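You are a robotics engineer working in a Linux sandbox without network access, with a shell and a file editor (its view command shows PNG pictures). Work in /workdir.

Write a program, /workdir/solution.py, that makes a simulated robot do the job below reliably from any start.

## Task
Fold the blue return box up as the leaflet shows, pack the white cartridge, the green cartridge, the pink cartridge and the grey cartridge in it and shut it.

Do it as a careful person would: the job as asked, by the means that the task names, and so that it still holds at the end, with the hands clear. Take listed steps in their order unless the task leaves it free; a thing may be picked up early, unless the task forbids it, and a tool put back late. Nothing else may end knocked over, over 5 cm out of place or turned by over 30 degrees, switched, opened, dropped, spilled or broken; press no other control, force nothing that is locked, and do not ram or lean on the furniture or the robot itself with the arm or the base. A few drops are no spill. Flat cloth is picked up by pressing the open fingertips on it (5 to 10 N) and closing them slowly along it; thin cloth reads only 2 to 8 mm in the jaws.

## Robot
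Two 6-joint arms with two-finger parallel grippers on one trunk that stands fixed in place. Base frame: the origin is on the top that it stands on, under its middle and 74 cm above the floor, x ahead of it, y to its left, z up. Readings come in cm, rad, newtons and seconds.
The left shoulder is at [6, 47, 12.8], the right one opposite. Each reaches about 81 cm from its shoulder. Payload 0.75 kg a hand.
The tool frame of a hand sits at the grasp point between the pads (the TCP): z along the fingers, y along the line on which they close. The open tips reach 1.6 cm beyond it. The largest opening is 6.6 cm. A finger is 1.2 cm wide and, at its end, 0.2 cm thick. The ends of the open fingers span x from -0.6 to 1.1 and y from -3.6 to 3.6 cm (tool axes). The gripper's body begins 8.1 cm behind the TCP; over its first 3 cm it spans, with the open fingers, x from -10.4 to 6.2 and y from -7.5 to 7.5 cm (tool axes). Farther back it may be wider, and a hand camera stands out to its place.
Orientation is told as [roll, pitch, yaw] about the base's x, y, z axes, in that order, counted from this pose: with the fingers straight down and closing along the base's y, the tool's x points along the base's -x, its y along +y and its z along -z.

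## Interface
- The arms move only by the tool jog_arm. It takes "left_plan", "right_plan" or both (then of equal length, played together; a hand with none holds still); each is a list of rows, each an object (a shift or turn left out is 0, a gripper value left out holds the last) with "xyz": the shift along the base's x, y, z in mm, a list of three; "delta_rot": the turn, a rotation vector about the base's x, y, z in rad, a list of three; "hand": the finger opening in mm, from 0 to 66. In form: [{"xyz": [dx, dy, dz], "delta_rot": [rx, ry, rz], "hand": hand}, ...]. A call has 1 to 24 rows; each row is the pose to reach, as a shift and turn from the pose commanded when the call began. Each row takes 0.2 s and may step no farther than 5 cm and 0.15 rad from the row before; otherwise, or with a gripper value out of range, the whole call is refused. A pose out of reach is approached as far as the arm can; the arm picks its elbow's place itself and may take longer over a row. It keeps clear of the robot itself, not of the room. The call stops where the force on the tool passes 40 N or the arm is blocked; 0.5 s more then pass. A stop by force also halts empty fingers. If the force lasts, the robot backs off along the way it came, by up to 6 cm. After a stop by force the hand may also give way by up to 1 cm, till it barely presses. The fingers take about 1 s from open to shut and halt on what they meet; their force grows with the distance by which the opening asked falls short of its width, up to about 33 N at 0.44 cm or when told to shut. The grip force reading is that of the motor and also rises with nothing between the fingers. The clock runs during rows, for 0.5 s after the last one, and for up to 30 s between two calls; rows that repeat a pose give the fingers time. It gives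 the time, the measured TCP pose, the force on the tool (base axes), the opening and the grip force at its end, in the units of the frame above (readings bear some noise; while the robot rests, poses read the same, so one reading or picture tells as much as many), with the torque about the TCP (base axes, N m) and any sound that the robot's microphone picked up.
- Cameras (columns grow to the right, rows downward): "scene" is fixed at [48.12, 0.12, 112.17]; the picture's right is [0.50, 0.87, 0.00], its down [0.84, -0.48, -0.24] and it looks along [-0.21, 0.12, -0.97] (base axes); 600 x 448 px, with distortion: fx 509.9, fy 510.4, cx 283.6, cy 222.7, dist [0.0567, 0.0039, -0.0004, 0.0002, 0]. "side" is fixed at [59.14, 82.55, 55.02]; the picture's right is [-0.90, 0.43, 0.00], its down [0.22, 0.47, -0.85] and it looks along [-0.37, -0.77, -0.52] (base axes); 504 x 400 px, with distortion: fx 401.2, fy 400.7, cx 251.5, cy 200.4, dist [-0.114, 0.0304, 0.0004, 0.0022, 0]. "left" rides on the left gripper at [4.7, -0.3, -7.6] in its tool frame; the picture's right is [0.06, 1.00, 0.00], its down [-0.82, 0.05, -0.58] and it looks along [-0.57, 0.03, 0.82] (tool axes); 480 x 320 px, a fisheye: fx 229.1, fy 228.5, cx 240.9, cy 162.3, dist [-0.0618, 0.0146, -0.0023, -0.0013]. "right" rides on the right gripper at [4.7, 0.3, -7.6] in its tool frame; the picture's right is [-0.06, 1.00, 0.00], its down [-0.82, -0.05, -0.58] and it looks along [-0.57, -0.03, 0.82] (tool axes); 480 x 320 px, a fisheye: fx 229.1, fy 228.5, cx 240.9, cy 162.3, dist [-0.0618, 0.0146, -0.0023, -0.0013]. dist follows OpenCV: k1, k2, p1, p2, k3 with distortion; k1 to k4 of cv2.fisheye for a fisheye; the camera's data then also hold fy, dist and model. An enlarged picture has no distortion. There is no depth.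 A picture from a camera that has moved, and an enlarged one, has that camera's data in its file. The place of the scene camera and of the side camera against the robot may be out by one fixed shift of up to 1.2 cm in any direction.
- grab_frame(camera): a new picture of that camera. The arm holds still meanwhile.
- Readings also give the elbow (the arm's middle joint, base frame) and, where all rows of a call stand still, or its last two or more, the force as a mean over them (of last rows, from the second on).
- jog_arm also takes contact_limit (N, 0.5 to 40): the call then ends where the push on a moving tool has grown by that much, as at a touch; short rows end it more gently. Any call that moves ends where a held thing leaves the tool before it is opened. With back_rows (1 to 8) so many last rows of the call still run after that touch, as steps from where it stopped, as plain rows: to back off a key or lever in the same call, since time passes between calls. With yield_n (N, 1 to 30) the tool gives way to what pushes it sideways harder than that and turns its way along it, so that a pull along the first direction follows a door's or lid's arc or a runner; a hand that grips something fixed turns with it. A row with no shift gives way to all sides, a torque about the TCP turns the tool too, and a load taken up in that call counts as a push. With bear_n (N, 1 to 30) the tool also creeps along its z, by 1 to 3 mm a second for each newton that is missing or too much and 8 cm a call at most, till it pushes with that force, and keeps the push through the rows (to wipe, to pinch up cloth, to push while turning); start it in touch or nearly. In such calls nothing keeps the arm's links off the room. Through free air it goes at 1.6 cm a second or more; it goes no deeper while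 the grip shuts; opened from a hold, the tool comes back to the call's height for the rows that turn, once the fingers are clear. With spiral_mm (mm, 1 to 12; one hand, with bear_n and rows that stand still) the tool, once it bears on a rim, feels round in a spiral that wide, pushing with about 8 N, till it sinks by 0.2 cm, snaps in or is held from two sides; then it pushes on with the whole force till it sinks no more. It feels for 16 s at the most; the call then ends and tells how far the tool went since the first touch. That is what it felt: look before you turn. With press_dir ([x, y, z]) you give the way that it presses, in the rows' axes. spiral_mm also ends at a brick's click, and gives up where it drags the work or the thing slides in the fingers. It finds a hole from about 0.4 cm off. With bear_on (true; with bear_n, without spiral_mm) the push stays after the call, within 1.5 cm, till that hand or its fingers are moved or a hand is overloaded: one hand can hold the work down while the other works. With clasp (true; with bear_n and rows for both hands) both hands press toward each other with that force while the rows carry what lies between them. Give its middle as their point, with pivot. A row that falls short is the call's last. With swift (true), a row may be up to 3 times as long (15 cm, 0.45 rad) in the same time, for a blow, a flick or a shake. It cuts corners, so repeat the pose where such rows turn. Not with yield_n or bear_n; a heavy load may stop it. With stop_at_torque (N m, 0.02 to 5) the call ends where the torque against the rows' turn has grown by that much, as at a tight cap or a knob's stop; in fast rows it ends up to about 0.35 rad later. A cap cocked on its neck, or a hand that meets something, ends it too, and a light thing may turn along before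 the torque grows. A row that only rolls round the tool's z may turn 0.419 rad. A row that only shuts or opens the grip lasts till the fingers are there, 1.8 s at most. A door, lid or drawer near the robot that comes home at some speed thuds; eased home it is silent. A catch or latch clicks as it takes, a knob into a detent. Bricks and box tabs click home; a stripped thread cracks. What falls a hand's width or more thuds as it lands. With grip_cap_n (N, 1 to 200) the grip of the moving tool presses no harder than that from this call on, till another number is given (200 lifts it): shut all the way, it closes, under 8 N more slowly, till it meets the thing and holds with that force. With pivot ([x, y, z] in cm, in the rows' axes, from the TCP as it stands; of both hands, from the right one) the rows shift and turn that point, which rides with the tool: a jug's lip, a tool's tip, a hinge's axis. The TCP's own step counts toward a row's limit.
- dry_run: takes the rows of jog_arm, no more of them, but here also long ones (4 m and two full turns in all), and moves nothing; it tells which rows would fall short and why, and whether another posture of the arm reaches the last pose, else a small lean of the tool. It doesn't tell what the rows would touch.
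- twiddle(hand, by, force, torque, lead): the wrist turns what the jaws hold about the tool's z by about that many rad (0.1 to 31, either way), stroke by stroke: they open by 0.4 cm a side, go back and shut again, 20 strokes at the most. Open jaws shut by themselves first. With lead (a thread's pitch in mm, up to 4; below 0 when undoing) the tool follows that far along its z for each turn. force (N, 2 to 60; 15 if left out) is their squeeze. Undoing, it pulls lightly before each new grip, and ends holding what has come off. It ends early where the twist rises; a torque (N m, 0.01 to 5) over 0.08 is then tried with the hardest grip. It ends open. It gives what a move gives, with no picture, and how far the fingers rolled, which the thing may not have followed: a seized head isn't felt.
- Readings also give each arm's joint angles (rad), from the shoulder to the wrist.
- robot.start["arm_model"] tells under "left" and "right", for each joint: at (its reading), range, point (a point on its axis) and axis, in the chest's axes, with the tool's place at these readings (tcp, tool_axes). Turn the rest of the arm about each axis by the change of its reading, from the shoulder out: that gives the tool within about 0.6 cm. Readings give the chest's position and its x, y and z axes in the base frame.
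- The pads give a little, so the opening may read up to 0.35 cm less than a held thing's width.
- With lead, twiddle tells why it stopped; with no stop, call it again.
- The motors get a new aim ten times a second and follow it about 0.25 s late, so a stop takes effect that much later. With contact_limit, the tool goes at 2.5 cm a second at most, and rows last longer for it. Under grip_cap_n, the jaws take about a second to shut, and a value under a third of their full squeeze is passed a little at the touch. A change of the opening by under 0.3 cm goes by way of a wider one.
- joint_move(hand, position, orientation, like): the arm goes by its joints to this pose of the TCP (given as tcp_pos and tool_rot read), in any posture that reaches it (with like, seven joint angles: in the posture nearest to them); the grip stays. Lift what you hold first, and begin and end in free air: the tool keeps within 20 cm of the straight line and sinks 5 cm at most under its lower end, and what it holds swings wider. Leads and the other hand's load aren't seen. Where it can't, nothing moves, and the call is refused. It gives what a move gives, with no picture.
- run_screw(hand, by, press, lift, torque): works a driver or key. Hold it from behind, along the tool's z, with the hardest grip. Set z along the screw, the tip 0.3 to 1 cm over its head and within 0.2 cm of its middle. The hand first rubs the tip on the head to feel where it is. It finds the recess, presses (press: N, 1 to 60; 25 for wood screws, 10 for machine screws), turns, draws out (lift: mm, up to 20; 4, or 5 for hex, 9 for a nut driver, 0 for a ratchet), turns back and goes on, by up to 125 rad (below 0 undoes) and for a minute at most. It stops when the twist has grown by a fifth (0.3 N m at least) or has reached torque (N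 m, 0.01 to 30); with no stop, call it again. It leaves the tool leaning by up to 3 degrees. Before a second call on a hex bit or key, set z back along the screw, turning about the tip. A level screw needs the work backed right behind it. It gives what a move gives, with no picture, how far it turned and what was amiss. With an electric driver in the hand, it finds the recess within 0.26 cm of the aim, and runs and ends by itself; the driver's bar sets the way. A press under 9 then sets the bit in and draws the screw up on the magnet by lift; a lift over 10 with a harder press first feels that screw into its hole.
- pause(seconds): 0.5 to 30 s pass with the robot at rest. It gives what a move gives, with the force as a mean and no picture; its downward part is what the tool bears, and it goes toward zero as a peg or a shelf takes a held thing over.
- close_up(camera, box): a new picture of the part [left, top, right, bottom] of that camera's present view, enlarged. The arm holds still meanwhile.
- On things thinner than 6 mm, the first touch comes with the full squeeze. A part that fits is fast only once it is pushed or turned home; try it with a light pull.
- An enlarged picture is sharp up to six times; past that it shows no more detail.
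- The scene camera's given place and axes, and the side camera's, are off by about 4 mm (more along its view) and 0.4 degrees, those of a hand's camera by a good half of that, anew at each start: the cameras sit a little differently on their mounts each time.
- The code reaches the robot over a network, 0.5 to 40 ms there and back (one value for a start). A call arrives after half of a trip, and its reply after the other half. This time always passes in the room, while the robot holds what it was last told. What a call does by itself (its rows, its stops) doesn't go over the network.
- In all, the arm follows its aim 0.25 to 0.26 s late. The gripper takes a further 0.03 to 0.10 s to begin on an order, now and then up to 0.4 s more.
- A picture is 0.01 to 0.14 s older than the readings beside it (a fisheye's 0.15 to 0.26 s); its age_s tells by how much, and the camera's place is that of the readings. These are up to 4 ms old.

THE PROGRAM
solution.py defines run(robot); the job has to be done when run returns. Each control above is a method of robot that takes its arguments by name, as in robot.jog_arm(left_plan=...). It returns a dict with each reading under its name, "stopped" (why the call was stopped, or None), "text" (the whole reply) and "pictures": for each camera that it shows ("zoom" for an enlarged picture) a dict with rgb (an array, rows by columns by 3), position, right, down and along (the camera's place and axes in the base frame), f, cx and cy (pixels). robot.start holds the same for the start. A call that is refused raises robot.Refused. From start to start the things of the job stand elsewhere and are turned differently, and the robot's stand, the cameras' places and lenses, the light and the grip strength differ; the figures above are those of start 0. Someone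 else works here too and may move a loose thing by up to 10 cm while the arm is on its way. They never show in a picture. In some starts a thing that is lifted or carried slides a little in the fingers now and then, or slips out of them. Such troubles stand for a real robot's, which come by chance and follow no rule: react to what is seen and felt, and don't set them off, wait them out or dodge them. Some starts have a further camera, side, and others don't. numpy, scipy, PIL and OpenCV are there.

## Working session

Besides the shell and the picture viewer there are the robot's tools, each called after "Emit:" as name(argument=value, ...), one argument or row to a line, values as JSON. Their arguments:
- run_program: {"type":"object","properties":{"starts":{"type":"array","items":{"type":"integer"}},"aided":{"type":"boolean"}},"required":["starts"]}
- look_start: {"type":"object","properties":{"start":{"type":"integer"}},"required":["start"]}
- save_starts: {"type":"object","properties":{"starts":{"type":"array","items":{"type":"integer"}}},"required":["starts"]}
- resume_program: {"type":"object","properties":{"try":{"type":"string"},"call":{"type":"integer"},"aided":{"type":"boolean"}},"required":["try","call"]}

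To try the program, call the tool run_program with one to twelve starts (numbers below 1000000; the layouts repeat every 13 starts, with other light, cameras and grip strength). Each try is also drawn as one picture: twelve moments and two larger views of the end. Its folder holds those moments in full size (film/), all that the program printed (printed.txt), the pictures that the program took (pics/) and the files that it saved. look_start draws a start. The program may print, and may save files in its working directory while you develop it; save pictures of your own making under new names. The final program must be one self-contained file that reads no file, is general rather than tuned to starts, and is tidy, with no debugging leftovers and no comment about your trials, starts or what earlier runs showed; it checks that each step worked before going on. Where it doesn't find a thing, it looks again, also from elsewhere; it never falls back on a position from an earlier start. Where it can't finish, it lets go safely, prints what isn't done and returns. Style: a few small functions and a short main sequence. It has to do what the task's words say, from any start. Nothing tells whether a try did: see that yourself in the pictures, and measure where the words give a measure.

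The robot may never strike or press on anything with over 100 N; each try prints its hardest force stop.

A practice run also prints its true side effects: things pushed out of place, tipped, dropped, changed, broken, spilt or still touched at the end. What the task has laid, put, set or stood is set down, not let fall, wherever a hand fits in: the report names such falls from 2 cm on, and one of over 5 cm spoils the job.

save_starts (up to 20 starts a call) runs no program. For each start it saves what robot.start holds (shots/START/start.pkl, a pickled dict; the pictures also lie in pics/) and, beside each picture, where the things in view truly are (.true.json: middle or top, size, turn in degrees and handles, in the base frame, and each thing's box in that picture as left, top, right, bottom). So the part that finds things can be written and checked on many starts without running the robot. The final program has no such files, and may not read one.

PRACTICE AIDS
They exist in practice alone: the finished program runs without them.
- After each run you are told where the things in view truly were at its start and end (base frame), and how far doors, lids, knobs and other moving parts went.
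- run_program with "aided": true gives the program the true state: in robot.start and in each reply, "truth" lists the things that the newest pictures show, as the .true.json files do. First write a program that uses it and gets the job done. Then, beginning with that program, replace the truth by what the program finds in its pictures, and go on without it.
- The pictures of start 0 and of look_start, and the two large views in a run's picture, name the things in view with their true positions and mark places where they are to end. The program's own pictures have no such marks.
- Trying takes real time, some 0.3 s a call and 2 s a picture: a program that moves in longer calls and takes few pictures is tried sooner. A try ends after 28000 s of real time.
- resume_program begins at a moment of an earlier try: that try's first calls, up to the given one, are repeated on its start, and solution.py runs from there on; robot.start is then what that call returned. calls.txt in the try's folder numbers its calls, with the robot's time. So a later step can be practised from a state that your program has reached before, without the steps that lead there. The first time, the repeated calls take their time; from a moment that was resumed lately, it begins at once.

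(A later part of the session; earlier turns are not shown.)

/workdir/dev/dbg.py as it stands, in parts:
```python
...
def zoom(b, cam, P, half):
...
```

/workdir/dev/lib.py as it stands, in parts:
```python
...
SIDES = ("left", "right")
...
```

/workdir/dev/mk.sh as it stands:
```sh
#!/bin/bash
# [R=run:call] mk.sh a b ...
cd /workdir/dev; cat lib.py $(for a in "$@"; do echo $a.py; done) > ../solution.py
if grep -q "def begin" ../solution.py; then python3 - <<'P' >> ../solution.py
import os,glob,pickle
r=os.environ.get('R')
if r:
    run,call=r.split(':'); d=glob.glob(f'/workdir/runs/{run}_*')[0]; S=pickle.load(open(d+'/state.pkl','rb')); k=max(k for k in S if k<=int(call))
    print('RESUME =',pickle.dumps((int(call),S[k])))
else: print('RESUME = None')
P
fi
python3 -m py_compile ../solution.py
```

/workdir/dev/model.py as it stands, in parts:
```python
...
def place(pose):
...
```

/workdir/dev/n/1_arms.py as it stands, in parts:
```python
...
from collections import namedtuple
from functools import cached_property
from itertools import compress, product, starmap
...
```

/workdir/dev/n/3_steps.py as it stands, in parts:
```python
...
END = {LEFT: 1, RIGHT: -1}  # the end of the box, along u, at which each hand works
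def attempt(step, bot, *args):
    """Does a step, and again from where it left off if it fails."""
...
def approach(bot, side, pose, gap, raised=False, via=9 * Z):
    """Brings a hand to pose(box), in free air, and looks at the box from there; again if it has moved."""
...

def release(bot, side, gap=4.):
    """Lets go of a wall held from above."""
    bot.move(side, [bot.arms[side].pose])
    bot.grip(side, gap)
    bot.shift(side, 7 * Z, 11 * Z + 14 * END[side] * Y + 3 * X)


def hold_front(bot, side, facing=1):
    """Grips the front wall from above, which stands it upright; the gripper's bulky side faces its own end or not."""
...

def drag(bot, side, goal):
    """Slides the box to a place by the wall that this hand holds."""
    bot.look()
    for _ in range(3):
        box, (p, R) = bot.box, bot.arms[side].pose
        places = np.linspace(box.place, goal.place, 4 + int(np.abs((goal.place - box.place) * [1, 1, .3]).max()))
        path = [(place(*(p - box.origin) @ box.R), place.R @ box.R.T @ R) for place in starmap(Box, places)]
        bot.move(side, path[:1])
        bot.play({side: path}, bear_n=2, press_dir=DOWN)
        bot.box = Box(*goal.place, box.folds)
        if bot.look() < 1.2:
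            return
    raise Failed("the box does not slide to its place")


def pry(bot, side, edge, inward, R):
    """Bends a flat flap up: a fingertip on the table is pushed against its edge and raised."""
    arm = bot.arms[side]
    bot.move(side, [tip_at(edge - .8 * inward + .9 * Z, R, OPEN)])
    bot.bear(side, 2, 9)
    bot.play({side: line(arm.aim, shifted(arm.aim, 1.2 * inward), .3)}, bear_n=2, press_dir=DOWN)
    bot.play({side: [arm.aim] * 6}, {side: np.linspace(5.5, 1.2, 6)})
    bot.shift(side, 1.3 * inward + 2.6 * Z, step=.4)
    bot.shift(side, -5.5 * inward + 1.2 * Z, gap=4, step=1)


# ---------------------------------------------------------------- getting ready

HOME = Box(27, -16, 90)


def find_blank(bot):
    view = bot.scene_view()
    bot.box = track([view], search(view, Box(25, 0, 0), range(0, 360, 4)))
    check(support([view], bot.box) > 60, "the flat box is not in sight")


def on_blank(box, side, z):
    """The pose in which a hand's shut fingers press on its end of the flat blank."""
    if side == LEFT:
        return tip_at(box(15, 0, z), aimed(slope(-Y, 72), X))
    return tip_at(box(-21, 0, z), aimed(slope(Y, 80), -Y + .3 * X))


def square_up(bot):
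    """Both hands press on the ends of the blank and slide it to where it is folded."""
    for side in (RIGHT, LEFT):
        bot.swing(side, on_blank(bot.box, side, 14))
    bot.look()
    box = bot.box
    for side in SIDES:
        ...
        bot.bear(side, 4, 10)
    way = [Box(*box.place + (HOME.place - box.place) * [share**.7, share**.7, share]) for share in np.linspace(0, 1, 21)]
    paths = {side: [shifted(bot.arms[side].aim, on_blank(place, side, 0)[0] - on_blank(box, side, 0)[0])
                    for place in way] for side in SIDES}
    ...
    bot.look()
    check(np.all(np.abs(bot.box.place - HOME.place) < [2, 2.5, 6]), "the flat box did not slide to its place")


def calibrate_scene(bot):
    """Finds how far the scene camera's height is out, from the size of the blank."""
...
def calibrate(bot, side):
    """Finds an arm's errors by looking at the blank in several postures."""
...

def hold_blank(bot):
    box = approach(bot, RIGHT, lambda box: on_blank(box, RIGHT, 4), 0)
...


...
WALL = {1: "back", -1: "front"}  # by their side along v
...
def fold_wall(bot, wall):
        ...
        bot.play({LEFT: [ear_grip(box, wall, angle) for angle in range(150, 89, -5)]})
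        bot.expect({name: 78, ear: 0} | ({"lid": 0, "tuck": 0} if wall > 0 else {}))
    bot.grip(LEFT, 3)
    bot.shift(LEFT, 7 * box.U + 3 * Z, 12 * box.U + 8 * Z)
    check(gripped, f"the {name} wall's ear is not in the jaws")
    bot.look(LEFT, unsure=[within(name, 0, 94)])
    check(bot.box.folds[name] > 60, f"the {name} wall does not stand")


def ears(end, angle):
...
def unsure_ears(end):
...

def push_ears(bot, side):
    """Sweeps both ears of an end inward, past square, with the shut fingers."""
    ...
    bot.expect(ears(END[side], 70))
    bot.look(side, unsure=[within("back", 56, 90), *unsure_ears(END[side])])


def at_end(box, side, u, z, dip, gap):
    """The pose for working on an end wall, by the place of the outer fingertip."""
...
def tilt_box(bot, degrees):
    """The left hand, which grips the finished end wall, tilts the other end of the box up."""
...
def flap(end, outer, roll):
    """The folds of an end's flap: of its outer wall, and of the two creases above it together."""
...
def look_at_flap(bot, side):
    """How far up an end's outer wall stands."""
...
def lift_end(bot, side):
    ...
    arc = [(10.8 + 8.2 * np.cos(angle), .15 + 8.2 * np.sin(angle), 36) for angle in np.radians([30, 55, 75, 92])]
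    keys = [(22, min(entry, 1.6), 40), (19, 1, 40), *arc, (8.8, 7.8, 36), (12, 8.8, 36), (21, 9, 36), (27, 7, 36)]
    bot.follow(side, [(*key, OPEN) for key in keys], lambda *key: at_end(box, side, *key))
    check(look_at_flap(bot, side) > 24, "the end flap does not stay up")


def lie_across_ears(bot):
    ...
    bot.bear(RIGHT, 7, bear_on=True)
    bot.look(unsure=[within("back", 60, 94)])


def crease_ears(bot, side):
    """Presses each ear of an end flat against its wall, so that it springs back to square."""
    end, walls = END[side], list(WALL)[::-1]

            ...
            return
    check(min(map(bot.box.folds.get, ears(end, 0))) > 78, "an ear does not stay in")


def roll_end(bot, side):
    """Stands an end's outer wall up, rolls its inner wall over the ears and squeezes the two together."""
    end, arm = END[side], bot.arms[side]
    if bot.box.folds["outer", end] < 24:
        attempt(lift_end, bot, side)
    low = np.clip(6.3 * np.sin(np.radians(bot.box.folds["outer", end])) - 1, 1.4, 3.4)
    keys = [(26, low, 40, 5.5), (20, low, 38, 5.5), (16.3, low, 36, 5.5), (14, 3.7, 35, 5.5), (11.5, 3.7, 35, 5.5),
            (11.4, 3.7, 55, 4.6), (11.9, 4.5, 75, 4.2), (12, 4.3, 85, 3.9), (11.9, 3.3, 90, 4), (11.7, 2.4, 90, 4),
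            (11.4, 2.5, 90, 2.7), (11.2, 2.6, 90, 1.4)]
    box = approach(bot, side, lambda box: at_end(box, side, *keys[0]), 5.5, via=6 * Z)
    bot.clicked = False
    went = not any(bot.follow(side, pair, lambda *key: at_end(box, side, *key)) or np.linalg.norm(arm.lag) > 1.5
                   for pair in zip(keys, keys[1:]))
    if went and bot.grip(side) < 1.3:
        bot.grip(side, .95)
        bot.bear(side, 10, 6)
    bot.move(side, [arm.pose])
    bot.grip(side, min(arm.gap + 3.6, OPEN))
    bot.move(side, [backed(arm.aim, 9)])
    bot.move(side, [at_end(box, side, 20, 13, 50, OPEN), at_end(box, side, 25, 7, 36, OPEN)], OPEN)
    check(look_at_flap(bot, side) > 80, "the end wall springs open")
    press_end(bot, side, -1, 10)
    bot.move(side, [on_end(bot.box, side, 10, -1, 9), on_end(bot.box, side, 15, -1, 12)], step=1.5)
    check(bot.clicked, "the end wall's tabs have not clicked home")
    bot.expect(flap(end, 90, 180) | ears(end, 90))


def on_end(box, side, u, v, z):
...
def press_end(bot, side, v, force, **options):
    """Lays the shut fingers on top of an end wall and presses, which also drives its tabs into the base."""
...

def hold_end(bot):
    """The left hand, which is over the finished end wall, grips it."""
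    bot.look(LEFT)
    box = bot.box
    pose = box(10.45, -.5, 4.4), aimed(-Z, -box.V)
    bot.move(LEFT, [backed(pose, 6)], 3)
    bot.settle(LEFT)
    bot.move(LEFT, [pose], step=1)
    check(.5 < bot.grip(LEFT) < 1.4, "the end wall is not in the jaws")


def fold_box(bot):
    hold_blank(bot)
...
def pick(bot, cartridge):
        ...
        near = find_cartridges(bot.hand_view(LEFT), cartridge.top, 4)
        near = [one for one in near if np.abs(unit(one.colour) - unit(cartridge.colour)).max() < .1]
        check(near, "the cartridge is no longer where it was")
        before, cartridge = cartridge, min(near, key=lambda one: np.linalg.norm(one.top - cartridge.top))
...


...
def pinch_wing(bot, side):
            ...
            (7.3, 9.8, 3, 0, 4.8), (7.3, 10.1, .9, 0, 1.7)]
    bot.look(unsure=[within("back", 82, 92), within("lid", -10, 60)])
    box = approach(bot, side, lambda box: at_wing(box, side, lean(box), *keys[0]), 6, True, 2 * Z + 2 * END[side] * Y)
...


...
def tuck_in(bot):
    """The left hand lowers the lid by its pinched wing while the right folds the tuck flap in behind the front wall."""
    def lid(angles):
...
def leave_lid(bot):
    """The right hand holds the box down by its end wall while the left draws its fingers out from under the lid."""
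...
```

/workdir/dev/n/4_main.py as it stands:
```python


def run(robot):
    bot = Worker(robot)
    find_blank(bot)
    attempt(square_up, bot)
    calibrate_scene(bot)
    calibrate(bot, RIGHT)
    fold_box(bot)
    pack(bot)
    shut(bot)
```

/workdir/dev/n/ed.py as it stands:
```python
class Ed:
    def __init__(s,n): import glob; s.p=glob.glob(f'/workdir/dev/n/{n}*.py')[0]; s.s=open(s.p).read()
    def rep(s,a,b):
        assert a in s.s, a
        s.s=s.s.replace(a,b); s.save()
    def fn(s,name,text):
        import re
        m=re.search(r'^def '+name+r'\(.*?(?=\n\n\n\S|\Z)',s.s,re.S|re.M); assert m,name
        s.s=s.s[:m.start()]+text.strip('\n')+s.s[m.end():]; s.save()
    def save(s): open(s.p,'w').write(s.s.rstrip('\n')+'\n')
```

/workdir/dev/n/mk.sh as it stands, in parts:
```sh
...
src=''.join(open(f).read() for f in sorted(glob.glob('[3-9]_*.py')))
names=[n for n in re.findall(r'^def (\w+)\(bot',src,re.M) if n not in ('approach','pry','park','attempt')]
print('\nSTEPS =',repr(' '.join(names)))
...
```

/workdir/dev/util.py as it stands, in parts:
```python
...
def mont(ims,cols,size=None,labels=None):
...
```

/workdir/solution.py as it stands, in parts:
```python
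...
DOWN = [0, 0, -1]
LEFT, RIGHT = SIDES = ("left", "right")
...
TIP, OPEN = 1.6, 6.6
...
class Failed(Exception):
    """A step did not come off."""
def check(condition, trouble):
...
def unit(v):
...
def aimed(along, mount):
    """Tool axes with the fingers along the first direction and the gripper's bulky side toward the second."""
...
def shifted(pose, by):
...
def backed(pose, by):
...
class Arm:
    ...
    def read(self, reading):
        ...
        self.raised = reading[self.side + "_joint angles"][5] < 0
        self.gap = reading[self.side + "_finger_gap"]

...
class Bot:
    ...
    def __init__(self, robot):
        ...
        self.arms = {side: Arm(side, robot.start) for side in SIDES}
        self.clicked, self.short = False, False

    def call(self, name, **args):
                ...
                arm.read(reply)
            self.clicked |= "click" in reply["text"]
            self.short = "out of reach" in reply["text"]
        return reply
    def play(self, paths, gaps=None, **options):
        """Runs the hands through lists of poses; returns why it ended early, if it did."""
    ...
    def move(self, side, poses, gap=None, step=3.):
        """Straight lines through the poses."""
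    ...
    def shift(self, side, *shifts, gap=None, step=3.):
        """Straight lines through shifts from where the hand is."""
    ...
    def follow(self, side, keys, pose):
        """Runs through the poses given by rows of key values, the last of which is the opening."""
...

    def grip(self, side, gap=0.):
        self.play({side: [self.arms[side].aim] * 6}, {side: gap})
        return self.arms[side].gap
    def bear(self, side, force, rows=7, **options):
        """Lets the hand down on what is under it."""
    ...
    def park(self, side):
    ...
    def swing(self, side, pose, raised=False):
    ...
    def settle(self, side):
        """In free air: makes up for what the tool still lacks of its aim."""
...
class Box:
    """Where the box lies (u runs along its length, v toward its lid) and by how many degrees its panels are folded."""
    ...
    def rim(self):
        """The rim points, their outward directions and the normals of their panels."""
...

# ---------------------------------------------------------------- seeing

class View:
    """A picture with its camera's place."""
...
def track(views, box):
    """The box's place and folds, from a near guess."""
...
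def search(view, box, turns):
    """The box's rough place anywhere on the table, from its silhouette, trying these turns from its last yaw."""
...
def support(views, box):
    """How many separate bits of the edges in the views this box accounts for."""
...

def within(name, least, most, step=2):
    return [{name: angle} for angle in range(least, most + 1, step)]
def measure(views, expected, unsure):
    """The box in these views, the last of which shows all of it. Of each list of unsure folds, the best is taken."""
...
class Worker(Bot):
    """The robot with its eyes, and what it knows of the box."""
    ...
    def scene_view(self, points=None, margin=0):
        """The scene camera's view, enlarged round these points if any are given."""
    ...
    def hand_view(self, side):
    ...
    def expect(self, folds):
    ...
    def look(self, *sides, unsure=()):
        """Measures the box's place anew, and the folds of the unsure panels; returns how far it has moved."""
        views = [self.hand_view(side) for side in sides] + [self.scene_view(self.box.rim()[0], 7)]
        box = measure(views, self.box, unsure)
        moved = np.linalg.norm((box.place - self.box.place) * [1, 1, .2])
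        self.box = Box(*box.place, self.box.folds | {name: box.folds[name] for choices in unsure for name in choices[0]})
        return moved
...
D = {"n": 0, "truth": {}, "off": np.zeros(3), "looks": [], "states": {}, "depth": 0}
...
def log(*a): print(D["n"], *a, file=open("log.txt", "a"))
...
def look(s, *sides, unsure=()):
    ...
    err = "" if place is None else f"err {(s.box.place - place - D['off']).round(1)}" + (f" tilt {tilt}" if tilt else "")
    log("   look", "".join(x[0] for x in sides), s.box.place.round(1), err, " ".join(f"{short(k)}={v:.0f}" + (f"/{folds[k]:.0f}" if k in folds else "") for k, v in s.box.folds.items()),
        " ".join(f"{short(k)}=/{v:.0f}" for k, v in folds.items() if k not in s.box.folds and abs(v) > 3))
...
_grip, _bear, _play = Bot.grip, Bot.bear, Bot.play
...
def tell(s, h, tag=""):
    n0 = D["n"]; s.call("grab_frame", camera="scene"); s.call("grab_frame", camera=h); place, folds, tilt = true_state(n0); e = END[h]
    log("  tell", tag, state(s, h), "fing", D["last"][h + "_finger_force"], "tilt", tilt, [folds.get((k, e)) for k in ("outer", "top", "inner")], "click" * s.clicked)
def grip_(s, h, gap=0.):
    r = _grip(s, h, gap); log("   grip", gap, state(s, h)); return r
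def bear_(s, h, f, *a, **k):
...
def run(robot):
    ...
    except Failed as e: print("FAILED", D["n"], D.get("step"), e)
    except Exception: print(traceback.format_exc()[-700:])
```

```bash
cd /workdir; dev/n/lg.sh 080_start5 | awk '/>> pack/{f=1} f' | grep "pick" | head -5; ls runs/080_start5/pics/*left.png | tail -2;  ls runs/080_start5/pics/*zoom.png | tail -2; python3 dev/m.py 080_start5 2>/dev/null; python3 - <<'P'
import glob,cv2,sys
sys.path.insert(0,'/workdir/dev')
from util import mont
d='/workdir/runs/080_start5/pics/'
fs=[sorted(glob.glob(d+'*left.png'))[-1],sorted(glob.glob(d+'*zoom.png'))[-1]]
cv2.imwrite('/workdir/view/a.png',mont([cv2.imread(f) for f in fs],2,600,fs))
P
```

```text
486 >> pick[[28.5, 25.5]] t 703
514 >> pick[[28.0, 33.5]] t 738
541 >> pick[[26.5, 40.1]] t 773
548 FAILED pick the cartridge is no longer where it was
552 >> pick[[26.5, 40.1]] t 782
runs/080_start5/pics/685_left.png
runs/080_start5/pics/696_left.png
runs/080_start5/pics/688_zoom.png
runs/080_start5/pics/689_zoom.png
```

View /workdir/view/a.png

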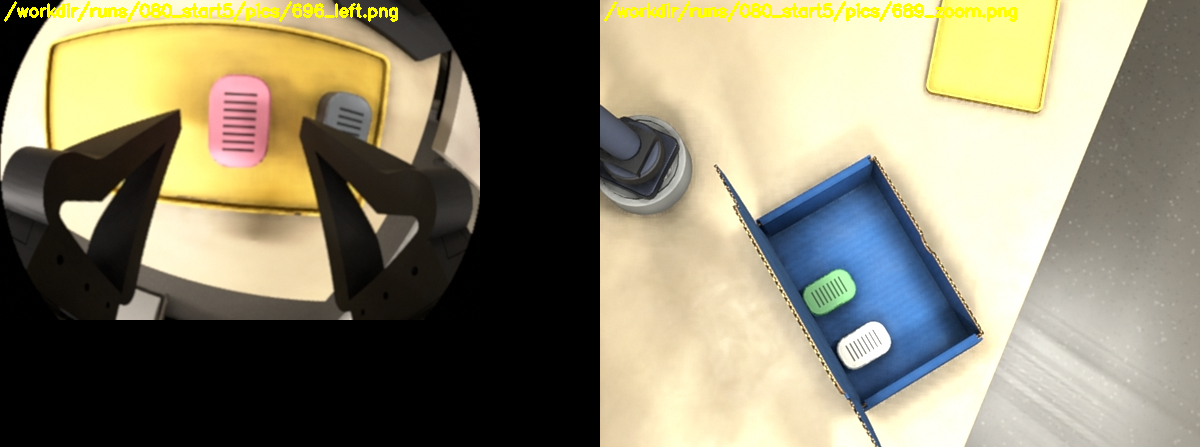

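```bash
cd /workdir/dev/n; python3 - <<'P'
from ed import Ed
e=Ed('2_')
e.rep('''        views = [self.hand_view(side) for side in sides] + [self.scene_view(self.box.rim()[0], 7)]
        box = measure(views, self.box, unsure)
''','''        near = [self.hand_view(side) for side in sides]
        for margin in 7, 20:
            views = near + [self.scene_view(self.box.rim()[0], margin)]
            box = measure(views, self.box, unsure)
            if support(views, box) > SEEN:
                break
        else:
            raise Failed("the box is not in sight")
''')
e.rep('''def within(''','''SEEN = 45  # the least support for a box that is really there


def within(''')
e=Ed('3_')
e.rep('''def release(bot''','''def let_go(bot, side):
    """Frees a hand from whatever it is at, setting down what it carries, and parks it."""
    arm = bot.arms[side]
    if 2.5 < arm.gap < 3.9 and arm.force > 10:
        for _ in range(2):
            bot.bear(side, 2, 24)
    bot.move(side, [arm.pose])
    bot.grip(side, min(arm.gap + 2.5, OPEN))
    bot.move(side, [shifted(backed(arm.aim, 1), Z), shifted(backed(arm.aim, 7), 3 * Z)])
    bot.park(side)


def release(bot''')
e.fn('drag','''
def drag(bot, side, goal):
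    """Slides the box to a place by the wall that this hand holds."""
    bot.look()
    for _ in range(3):
        box, (p, R) = bot.box, bot.arms[side].pose
        if apart(box, goal) < 1.2:
            return
        places = np.linspace(box.place, goal.place, 4 + int(np.abs((goal.place - box.place) * [1, 1, .3]).max()))
        path = [(place(*(p - box.origin) @ box.R), place.R @ box.R.T @ R) for place in starmap(Box, places)]
        bot.move(side, path[:1])
        bot.play({side: path}, bear_n=2, press_dir=DOWN)
        bot.box = Box(*goal.place, box.folds)
        bot.look()
    check(apart(bot.box, goal) < 2, "the box does not slide to its place")


def hold_box(bot, side, goal, force, facing=1):
    """Takes the box by its front wall, brings it to a place and keeps it pressed down there."""
    hold_front(bot, side, facing)
    try:
        drag(bot, side, goal)
    except Failed:
        release(bot, side)
        raise
    bot.bear(side, force, bear_on=True)
''')
e.rep('HOME = Box(27, -16, 90)','HOME = Box(27.2, -18.3, 90)  # here the lid rises clear of the mast, and the left flap lies clear of the tray')
e.fn('find_blank','''
def find_blank(bot):
    """Looks for the flat box with the scene camera; then with the arms out of the way, and with their cameras."""
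    for side in (None, *SIDES):
        if side:
            bot.swing(side, (28 * X + 14 * END[side] * Y + 30 * Z, aimed(-Z, END[side] * Y)))
        views = [bot.hand_view(side)] if side else []
        if side:
            bot.park(side)
        for view in [bot.scene_view(), *views]:
            bot.box = track([view], search(view, Box(25, 0, 0), range(0, 360, 4)))
            if support([view], bot.box) > SEEN:
                return
    raise Failed("the flat box is not in sight")
''')
e.rep('''    way = [Box(*box.place + (HOME.place - box.place) * [share**.7, share**.7, share]) for share in np.linspace(0, 1, 21)]
''','''    ahead = HOME.place - box.place
    ahead[2] += np.clip(.4 * ahead[2], -3, 4)  # the card turns a little less than the fingertips do
    way = [Box(*box.place + ahead * [share**.7, share**.7, share]) for share in np.linspace(0, 1, 21)]
''')
e.rep('''    check(np.all(np.abs(bot.box.place - HOME.place) < [2, 2.5, 6]), "the flat box did not slide to its place")
''','''    check(at_home(bot.box), "the flat box did not slide to its place")
''')
e.rep('''def square_up(bot):''','''def at_home(box):
    return np.all(np.abs(box.place - HOME.place) < [2, 2.2, 6]) and box(9.45, 28, 0)[1] < -7.3


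def square_up(bot):''')
e.fn('hold_blank','''
def get_ready(bot):
    """Brings the blank to its place, measures the robot against it, and holds it down with the right hand."""
    find_blank(bot)
    if not at_home(bot.box):
        attempt(square_up, bot)
    calibrate_scene(bot)
    try:
        calibrate(bot, RIGHT)
        box = approach(bot, RIGHT, lambda box: on_blank(box, RIGHT, 4), 0)
        check(apart(box, HOME) < 3.5, "the flat box has been moved")
        bot.move(RIGHT, [on_blank(box, RIGHT, 1)])
        bot.bear(RIGHT, 6, bear_on=True)
        calibrate(bot, LEFT)
    except Failed:
        for side in SIDES:
            let_go(bot, side)
        raise
''')
e.rep('''    bot.look(LEFT, unsure=[within(name, 0, 94)])
''','''    bot.look(LEFT, unsure=[within(name, 0, 94), within("lid", -40, 10)])
''')
e.rep('''        bot.expect({name: 78, ear: 0} | ({"lid": 0, "tuck": 0} if wall > 0 else {}))
''','''        bot.expect({name: 78, ear: 0})
''')
e.rep('''    bot.look(side, unsure=[within("back", 56, 90), *unsure_ears(END[side])])
''','''    bot.look(side, unsure=[within("back", 56, 90), *unsure_ears(END[side])])
    check(least_ear(bot.box, END[side]) > 45, "an ear has not gone in")
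''')
e.rep('''def push_ears(''','''def least_ear(box, end):
    return min(map(box.folds.get, ears(end, 0)))


def push_ears(''')
e.rep('''min(map(bot.box.folds.get, ears(end, 0))) > 78''','''least_ear(bot.box, end) > 78''')
e.rep('''    keys = [(22, min(entry, 1.6), 40), (19, 1, 40), *arc, (8.8, 7.8, 36), (12, 8.8, 36), (21, 9, 36), (27, 7, 36)]
    bot.follow(side, [(*key, OPEN) for key in keys], lambda *key: at_end(box, side, *key))
''','''    over = (8.8, 7.8, 36) if box.folds["back"] > 80 else (10.2, 8.6, 36)  # a leaning wall's ear stands in the way
    for keys in [(22, min(entry, 1.6), 40), (19, 1, 40), *arc, over], [over, (12, 8.8, 36), (21, 9, 36), (27, 7, 36)]:
        bot.follow(side, [(*key, OPEN) for key in keys], lambda *key: at_end(box, side, *key))
''')
e.rep('''    bot.look(unsure=[within("back", 60, 94)])
''','''    bot.look(unsure=[within("back", 60, 94)])
    if bot.box.folds["back"] < 84:
        bot.shift(RIGHT, 3 * Z)
        raise Failed("the back wall is not upright")
''')
e.fn('roll_end','''
def roll_end(bot, side):
    """Stands an end's outer wall up, rolls its inner wall over the ears, and drives its tabs into the base."""
    end, arm = END[side], bot.arms[side]
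    if bot.box.folds["outer", end] < 24:
        attempt(lift_end, bot, side)
    low = np.clip(6.3 * np.sin(np.radians(bot.box.folds["outer", end])) - 1, 1.4, 3.4)
    keys = [(26, low, 40, 5.5), (20, low, 38, 5.5), (16.3, low, 36, 5.5), (14, 3.7, 35, 5.5), (11.5, 3.7, 35, 5.5),
            (11.4, 3.7, 55, 4.6), (11.9, 4.5, 75, 4.2), (12, 4.3, 85, 3.9), (11.9, 3.6, 90, 4), (12, 3.4, 97, 3.8),
            (12.1, 3.6, 105, 3.2), (11.9, 3.6, 105, 2.3)]
    box = approach(bot, side, lambda box: at_end(box, side, *keys[0]), 5.5, via=6 * Z)
    bot.clicked = False
    if not any(bot.follow(side, pair, lambda *key: at_end(box, side, *key)) or np.linalg.norm(arm.lag) > 1.6
               for pair in zip(keys, keys[1:])):
        bot.grip(side, 0, 12)  # leaning, the jaws press the wall's foot to the ears and leave its top free to sink
        bot.bear(side, 18, 10)
    bot.move(side, [arm.pose])
    bot.grip(side, min(arm.gap + 3, OPEN))
    bot.move(side, [at_end(box, side, 13.2, 10, 90, 4.5)])
    bot.move(side, [at_end(box, side, 20, 13, 50, OPEN), at_end(box, side, 25, 7, 36, OPEN)], OPEN)
    check(look_at_flap(bot, side) > 80, "the end wall springs open")
    press_end(bot, side, -1, 14)
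    bot.move(side, [on_end(bot.box, side, 10, -1, 9), on_end(bot.box, side, 15, -1, 12)], step=1.5)
    check(bot.clicked, "the end wall's tabs have not clicked home")
    bot.expect(flap(end, 90, 180) | ears(end, 90))
''')
e.rep('''    box = approach(bot, side, lambda box: at_end(box, side, *keys[0]), 5.5, via=6 * Z)
    bot.clicked = False
''','''    box = approach(bot, side, lambda box: at_end(box, side, *keys[0]), 5.5, via=6 * Z)
''')
e.rep('''    check(bot.clicked, "the end wall's tabs''','''    check(side in bot.clicked, "the end wall's tabs''')
e.fn('hold_end','''
def hold_end(bot):
    """The left hand, which is over the finished end wall, grips it."""
    bot.look(LEFT)
    pose = bot.box(10.45, -.5, 4.4), aimed(-Z, -bot.box.V)
    bot.move(LEFT, [backed(pose, 6)], 3)
    bot.settle(LEFT)
    bot.move(LEFT, [pose], step=1)
    if not .5 < bot.grip(LEFT) < 1.4:
        release(bot, LEFT)
        raise Failed("the end wall is not in the jaws")
''')
e.fn('fold_box','''
def fold_walls(bot):
    for wall in WALL:
        attempt(fold_wall, bot, wall)
    bot.shift(RIGHT, 12 * Z)


def fold_left_end(bot):
    attempt(hold_box, bot, RIGHT, bot.box, 8)
    attempt(push_ears, bot, LEFT)
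    attempt(pry_end, bot)
    attempt(lift_end, bot, LEFT)
    bot.shift(LEFT, 8 * Z)
    bot.park(LEFT)
    drag(bot, RIGHT, Box(28, -4, 90))
    release(bot, RIGHT)
    attempt(hold_box, bot, LEFT, Box(28, -4, 90), 10)
    attempt(push_ears, bot, RIGHT)
    attempt(lie_across_ears, bot)
    release(bot, LEFT)
    crease_ears(bot, LEFT)
    attempt(roll_end, bot, LEFT)


def fold_right_end(bot):
    attempt(hold_end, bot)
    bot.shift(RIGHT, 4 * Z, 8 * Z - 8 * Y)
    drag(bot, LEFT, Box(27, 4, 90))
    tilt_box(bot, -1)
    crease_ears(bot, RIGHT)
    attempt(roll_end, bot, RIGHT)
    bot.shift(RIGHT, 3 * Z - 20 * Y)
    bot.park(RIGHT)
''')
e.rep('''        near = [one for one in near if np.abs(unit(one.colour) - unit(cartridge.colour)).max() < .1]
''','')
e.rep('within("lid", -10, 60)','within("lid", -30, 60)')
e.fn('shut','''
def fold_wings(bot):
    """Folds the right wing, and leaves the left hand with the left one pinched against the lid."""
    attempt(hold_box, bot, LEFT, Box(29, -1, 90), 14, -1)
    attempt(fold_wing, bot, RIGHT)
    bot.shift(RIGHT, 6 * Z - 4 * Y)
    release(bot, LEFT)
    attempt(hold_box, bot, RIGHT, Box(28, -4, 90), 14)
    attempt(pinch_wing, bot, LEFT)
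    release(bot, RIGHT)


def shut(bot):
    tuck_in(bot)
    leave_lid(bot)
    attempt(press_lid, bot)
''')
e=Ed('1_')
e.rep('''        self.gap = reading[self.side + "_finger_gap"]''','''        self.gap, self.force = reading[self.side + "_finger_gap"], reading[self.side + "_finger_force"]''')
e.rep('''        self.clicked, self.short = False, False''','''        self.clicked, self.short = set(), False  # the hands whose work has clicked; whether the last call fell short''')
e.rep('''            self.clicked |= "click" in reply["text"]
''','''            if "click" in reply["text"]:
                self.clicked |= {side for side in SIDES if side + "_plan" in args}
''')
e.rep('''    def grip(self, side, gap=0.):
        self.play({side: [self.arms[side].aim] * 6}, {side: gap})''','''    def grip(self, side, gap=0., force=200):
        self.play({side: [self.arms[side].aim] * 6}, {side: gap}, grip_cap_n=force)''')
e=Ed('2_')
e.rep('''        moved = np.linalg.norm((box.place - self.box.place) * [1, 1, .2])
''','''        moved = apart(box, self.box)
''')
e.rep('''

# ---------------------------------------------------------------- seeing''','''

def apart(a, b):
    """How far the ends of the box travel between two places."""
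    return np.linalg.norm((a.place - b.place) * [1, 1, .2])


# ---------------------------------------------------------------- seeing''')
e=Ed('dbg')
e.rep('''def grip_(s, h, gap=0.):
    r = _grip(s, h, gap)''','''def grip_(s, h, gap=0., force=200):
    r = _grip(s, h, gap, force); gap = round(gap, 2)''')
e.rep('"click" * s.clicked','s.clicked')
e.rep('''    log("   look", "".join(x[0] for x in sides), s.box.place.round(1), err,''','''    sup = support(D["views"], s.box); err += f" SUP {sup}" * (sup < 90) + f" MOVED {r:.1f}" * int(r > 2)
    log("   look", "".join(x[0] for x in sides), s.box.place.round(1), err,''')
e.rep('''    except Exception: print(traceback.format_exc()[-700:])''','''    except Exception: print(traceback.format_exc()[-700:])
    print("calls", D["n"])''')
open('4_main.py','w').write('''

def run(robot):
    bot = Worker(robot)
    steps = {"laying the blank out": partial(attempt, get_ready), "the front and back walls": fold_walls,
             "the left end wall": fold_left_end, "the right end wall": fold_right_end, "packing": pack,
             "the lid's wings": fold_wings, "shutting the lid": shut}
    try:
        for name in list(steps):
            steps[name](bot)
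            del steps[name]
    except (Failed, robot.Refused) as trouble:
        print(f"Stopped: {trouble}. Not done: {', '.join(steps)}.")
    for side in SIDES:
        let_go(bot, side)
''')
e=Ed('1_')
e.rep('import cached_property','import cached_property, partial')
P
grep -n "folds\[\"lid\"\]\|\"tuck\"" 3_steps.py; sed -i 's/if n not in (/if n not in ("let_go",/' mk.sh; cd /workdir; dev/n/mk.sh; python3 -m pyflakes solution.py 2>/dev/null | head
```

```text
578:    return box.folds["back"] + box.folds["lid"] - 90
626:    bot.expect({"lid": 164 - box.folds["back"], "tuck": 100})
640:    check(bot.box.folds["lid"] > 64, "the tuck flap has not gone in")
651:    bot.expect({"lid": 90, "tuck": 90})
```

```bash
cd /workdir/dev/n; python3 - <<'P'
from ed import Ed
e=Ed('1_')
e.rep('''        self.clicked, self.short = set(), False  # the hands whose work has clicked; whether the last call fell short''','''        self.clicked, self.short = False, False''')
e.rep('''            if "click" in reply["text"]:
                self.clicked |= {side for side in SIDES if side + "_plan" in args}
''','''            self.clicked |= "click" in reply["text"]
''')
e=Ed('3_')
e.rep('check(side in bot.clicked,','check(bot.clicked,')
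e.rep('check(look_at_flap(bot, side) > 80, "the end wall springs open")','check(look_at_flap(bot, side) > 80 or bot.clicked, "the end wall springs open")')
e.rep('''    attempt(roll_end, bot, LEFT)''','''    bot.clicked = False
    attempt(roll_end, bot, LEFT)''')
e.rep('''    attempt(roll_end, bot, RIGHT)''','''    bot.clicked = False
    attempt(roll_end, bot, RIGHT)''')
e.fn('find_blank','''
def find_blank(bot):
    """Looks for the flat box with the scene camera and, failing that, with each hand's."""
    def found(view):
        bot.box = track([view], search(view, Box(25, 0, 0), range(0, 360, 4)))
        return support([view], bot.box) > SEEN
    if found(bot.scene_view()):
        return
    for side in SIDES:
        bot.swing(side, (28 * X + 14 * END[side] * Y + 30 * Z, aimed(-Z, END[side] * Y)))
        view = bot.hand_view(side)
        bot.park(side)
        if found(bot.scene_view()) or found(view):
            return
    raise Failed("the flat box is not in sight")
''')
P
cd /workdir; dev/n/mk.sh; cat > dev/n/sum.sh <<'E'
#!/bin/bash
# sum.sh RUN : troubles in every start of a run
for d in $(ls -d /workdir/runs/$1_start* | sort -t t -k4 -n); do r=$(basename $d); echo "== $r $(tail -1 $d/log.txt | cut -c1-60)"; /workdir/dev/n/lg.sh $r | awk '/>>/{s=$3} /FAILED|passed its|REFUSED|SUP|MOVED|out of reach|blocked|thud|tilt [3-9]|tilt [1-9][0-9]/{print s, $0}' | cut -c1-130 | head -${2:-10}; done
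E
chmod +x dev/n/sum.sh
```

```text
(no output)
```

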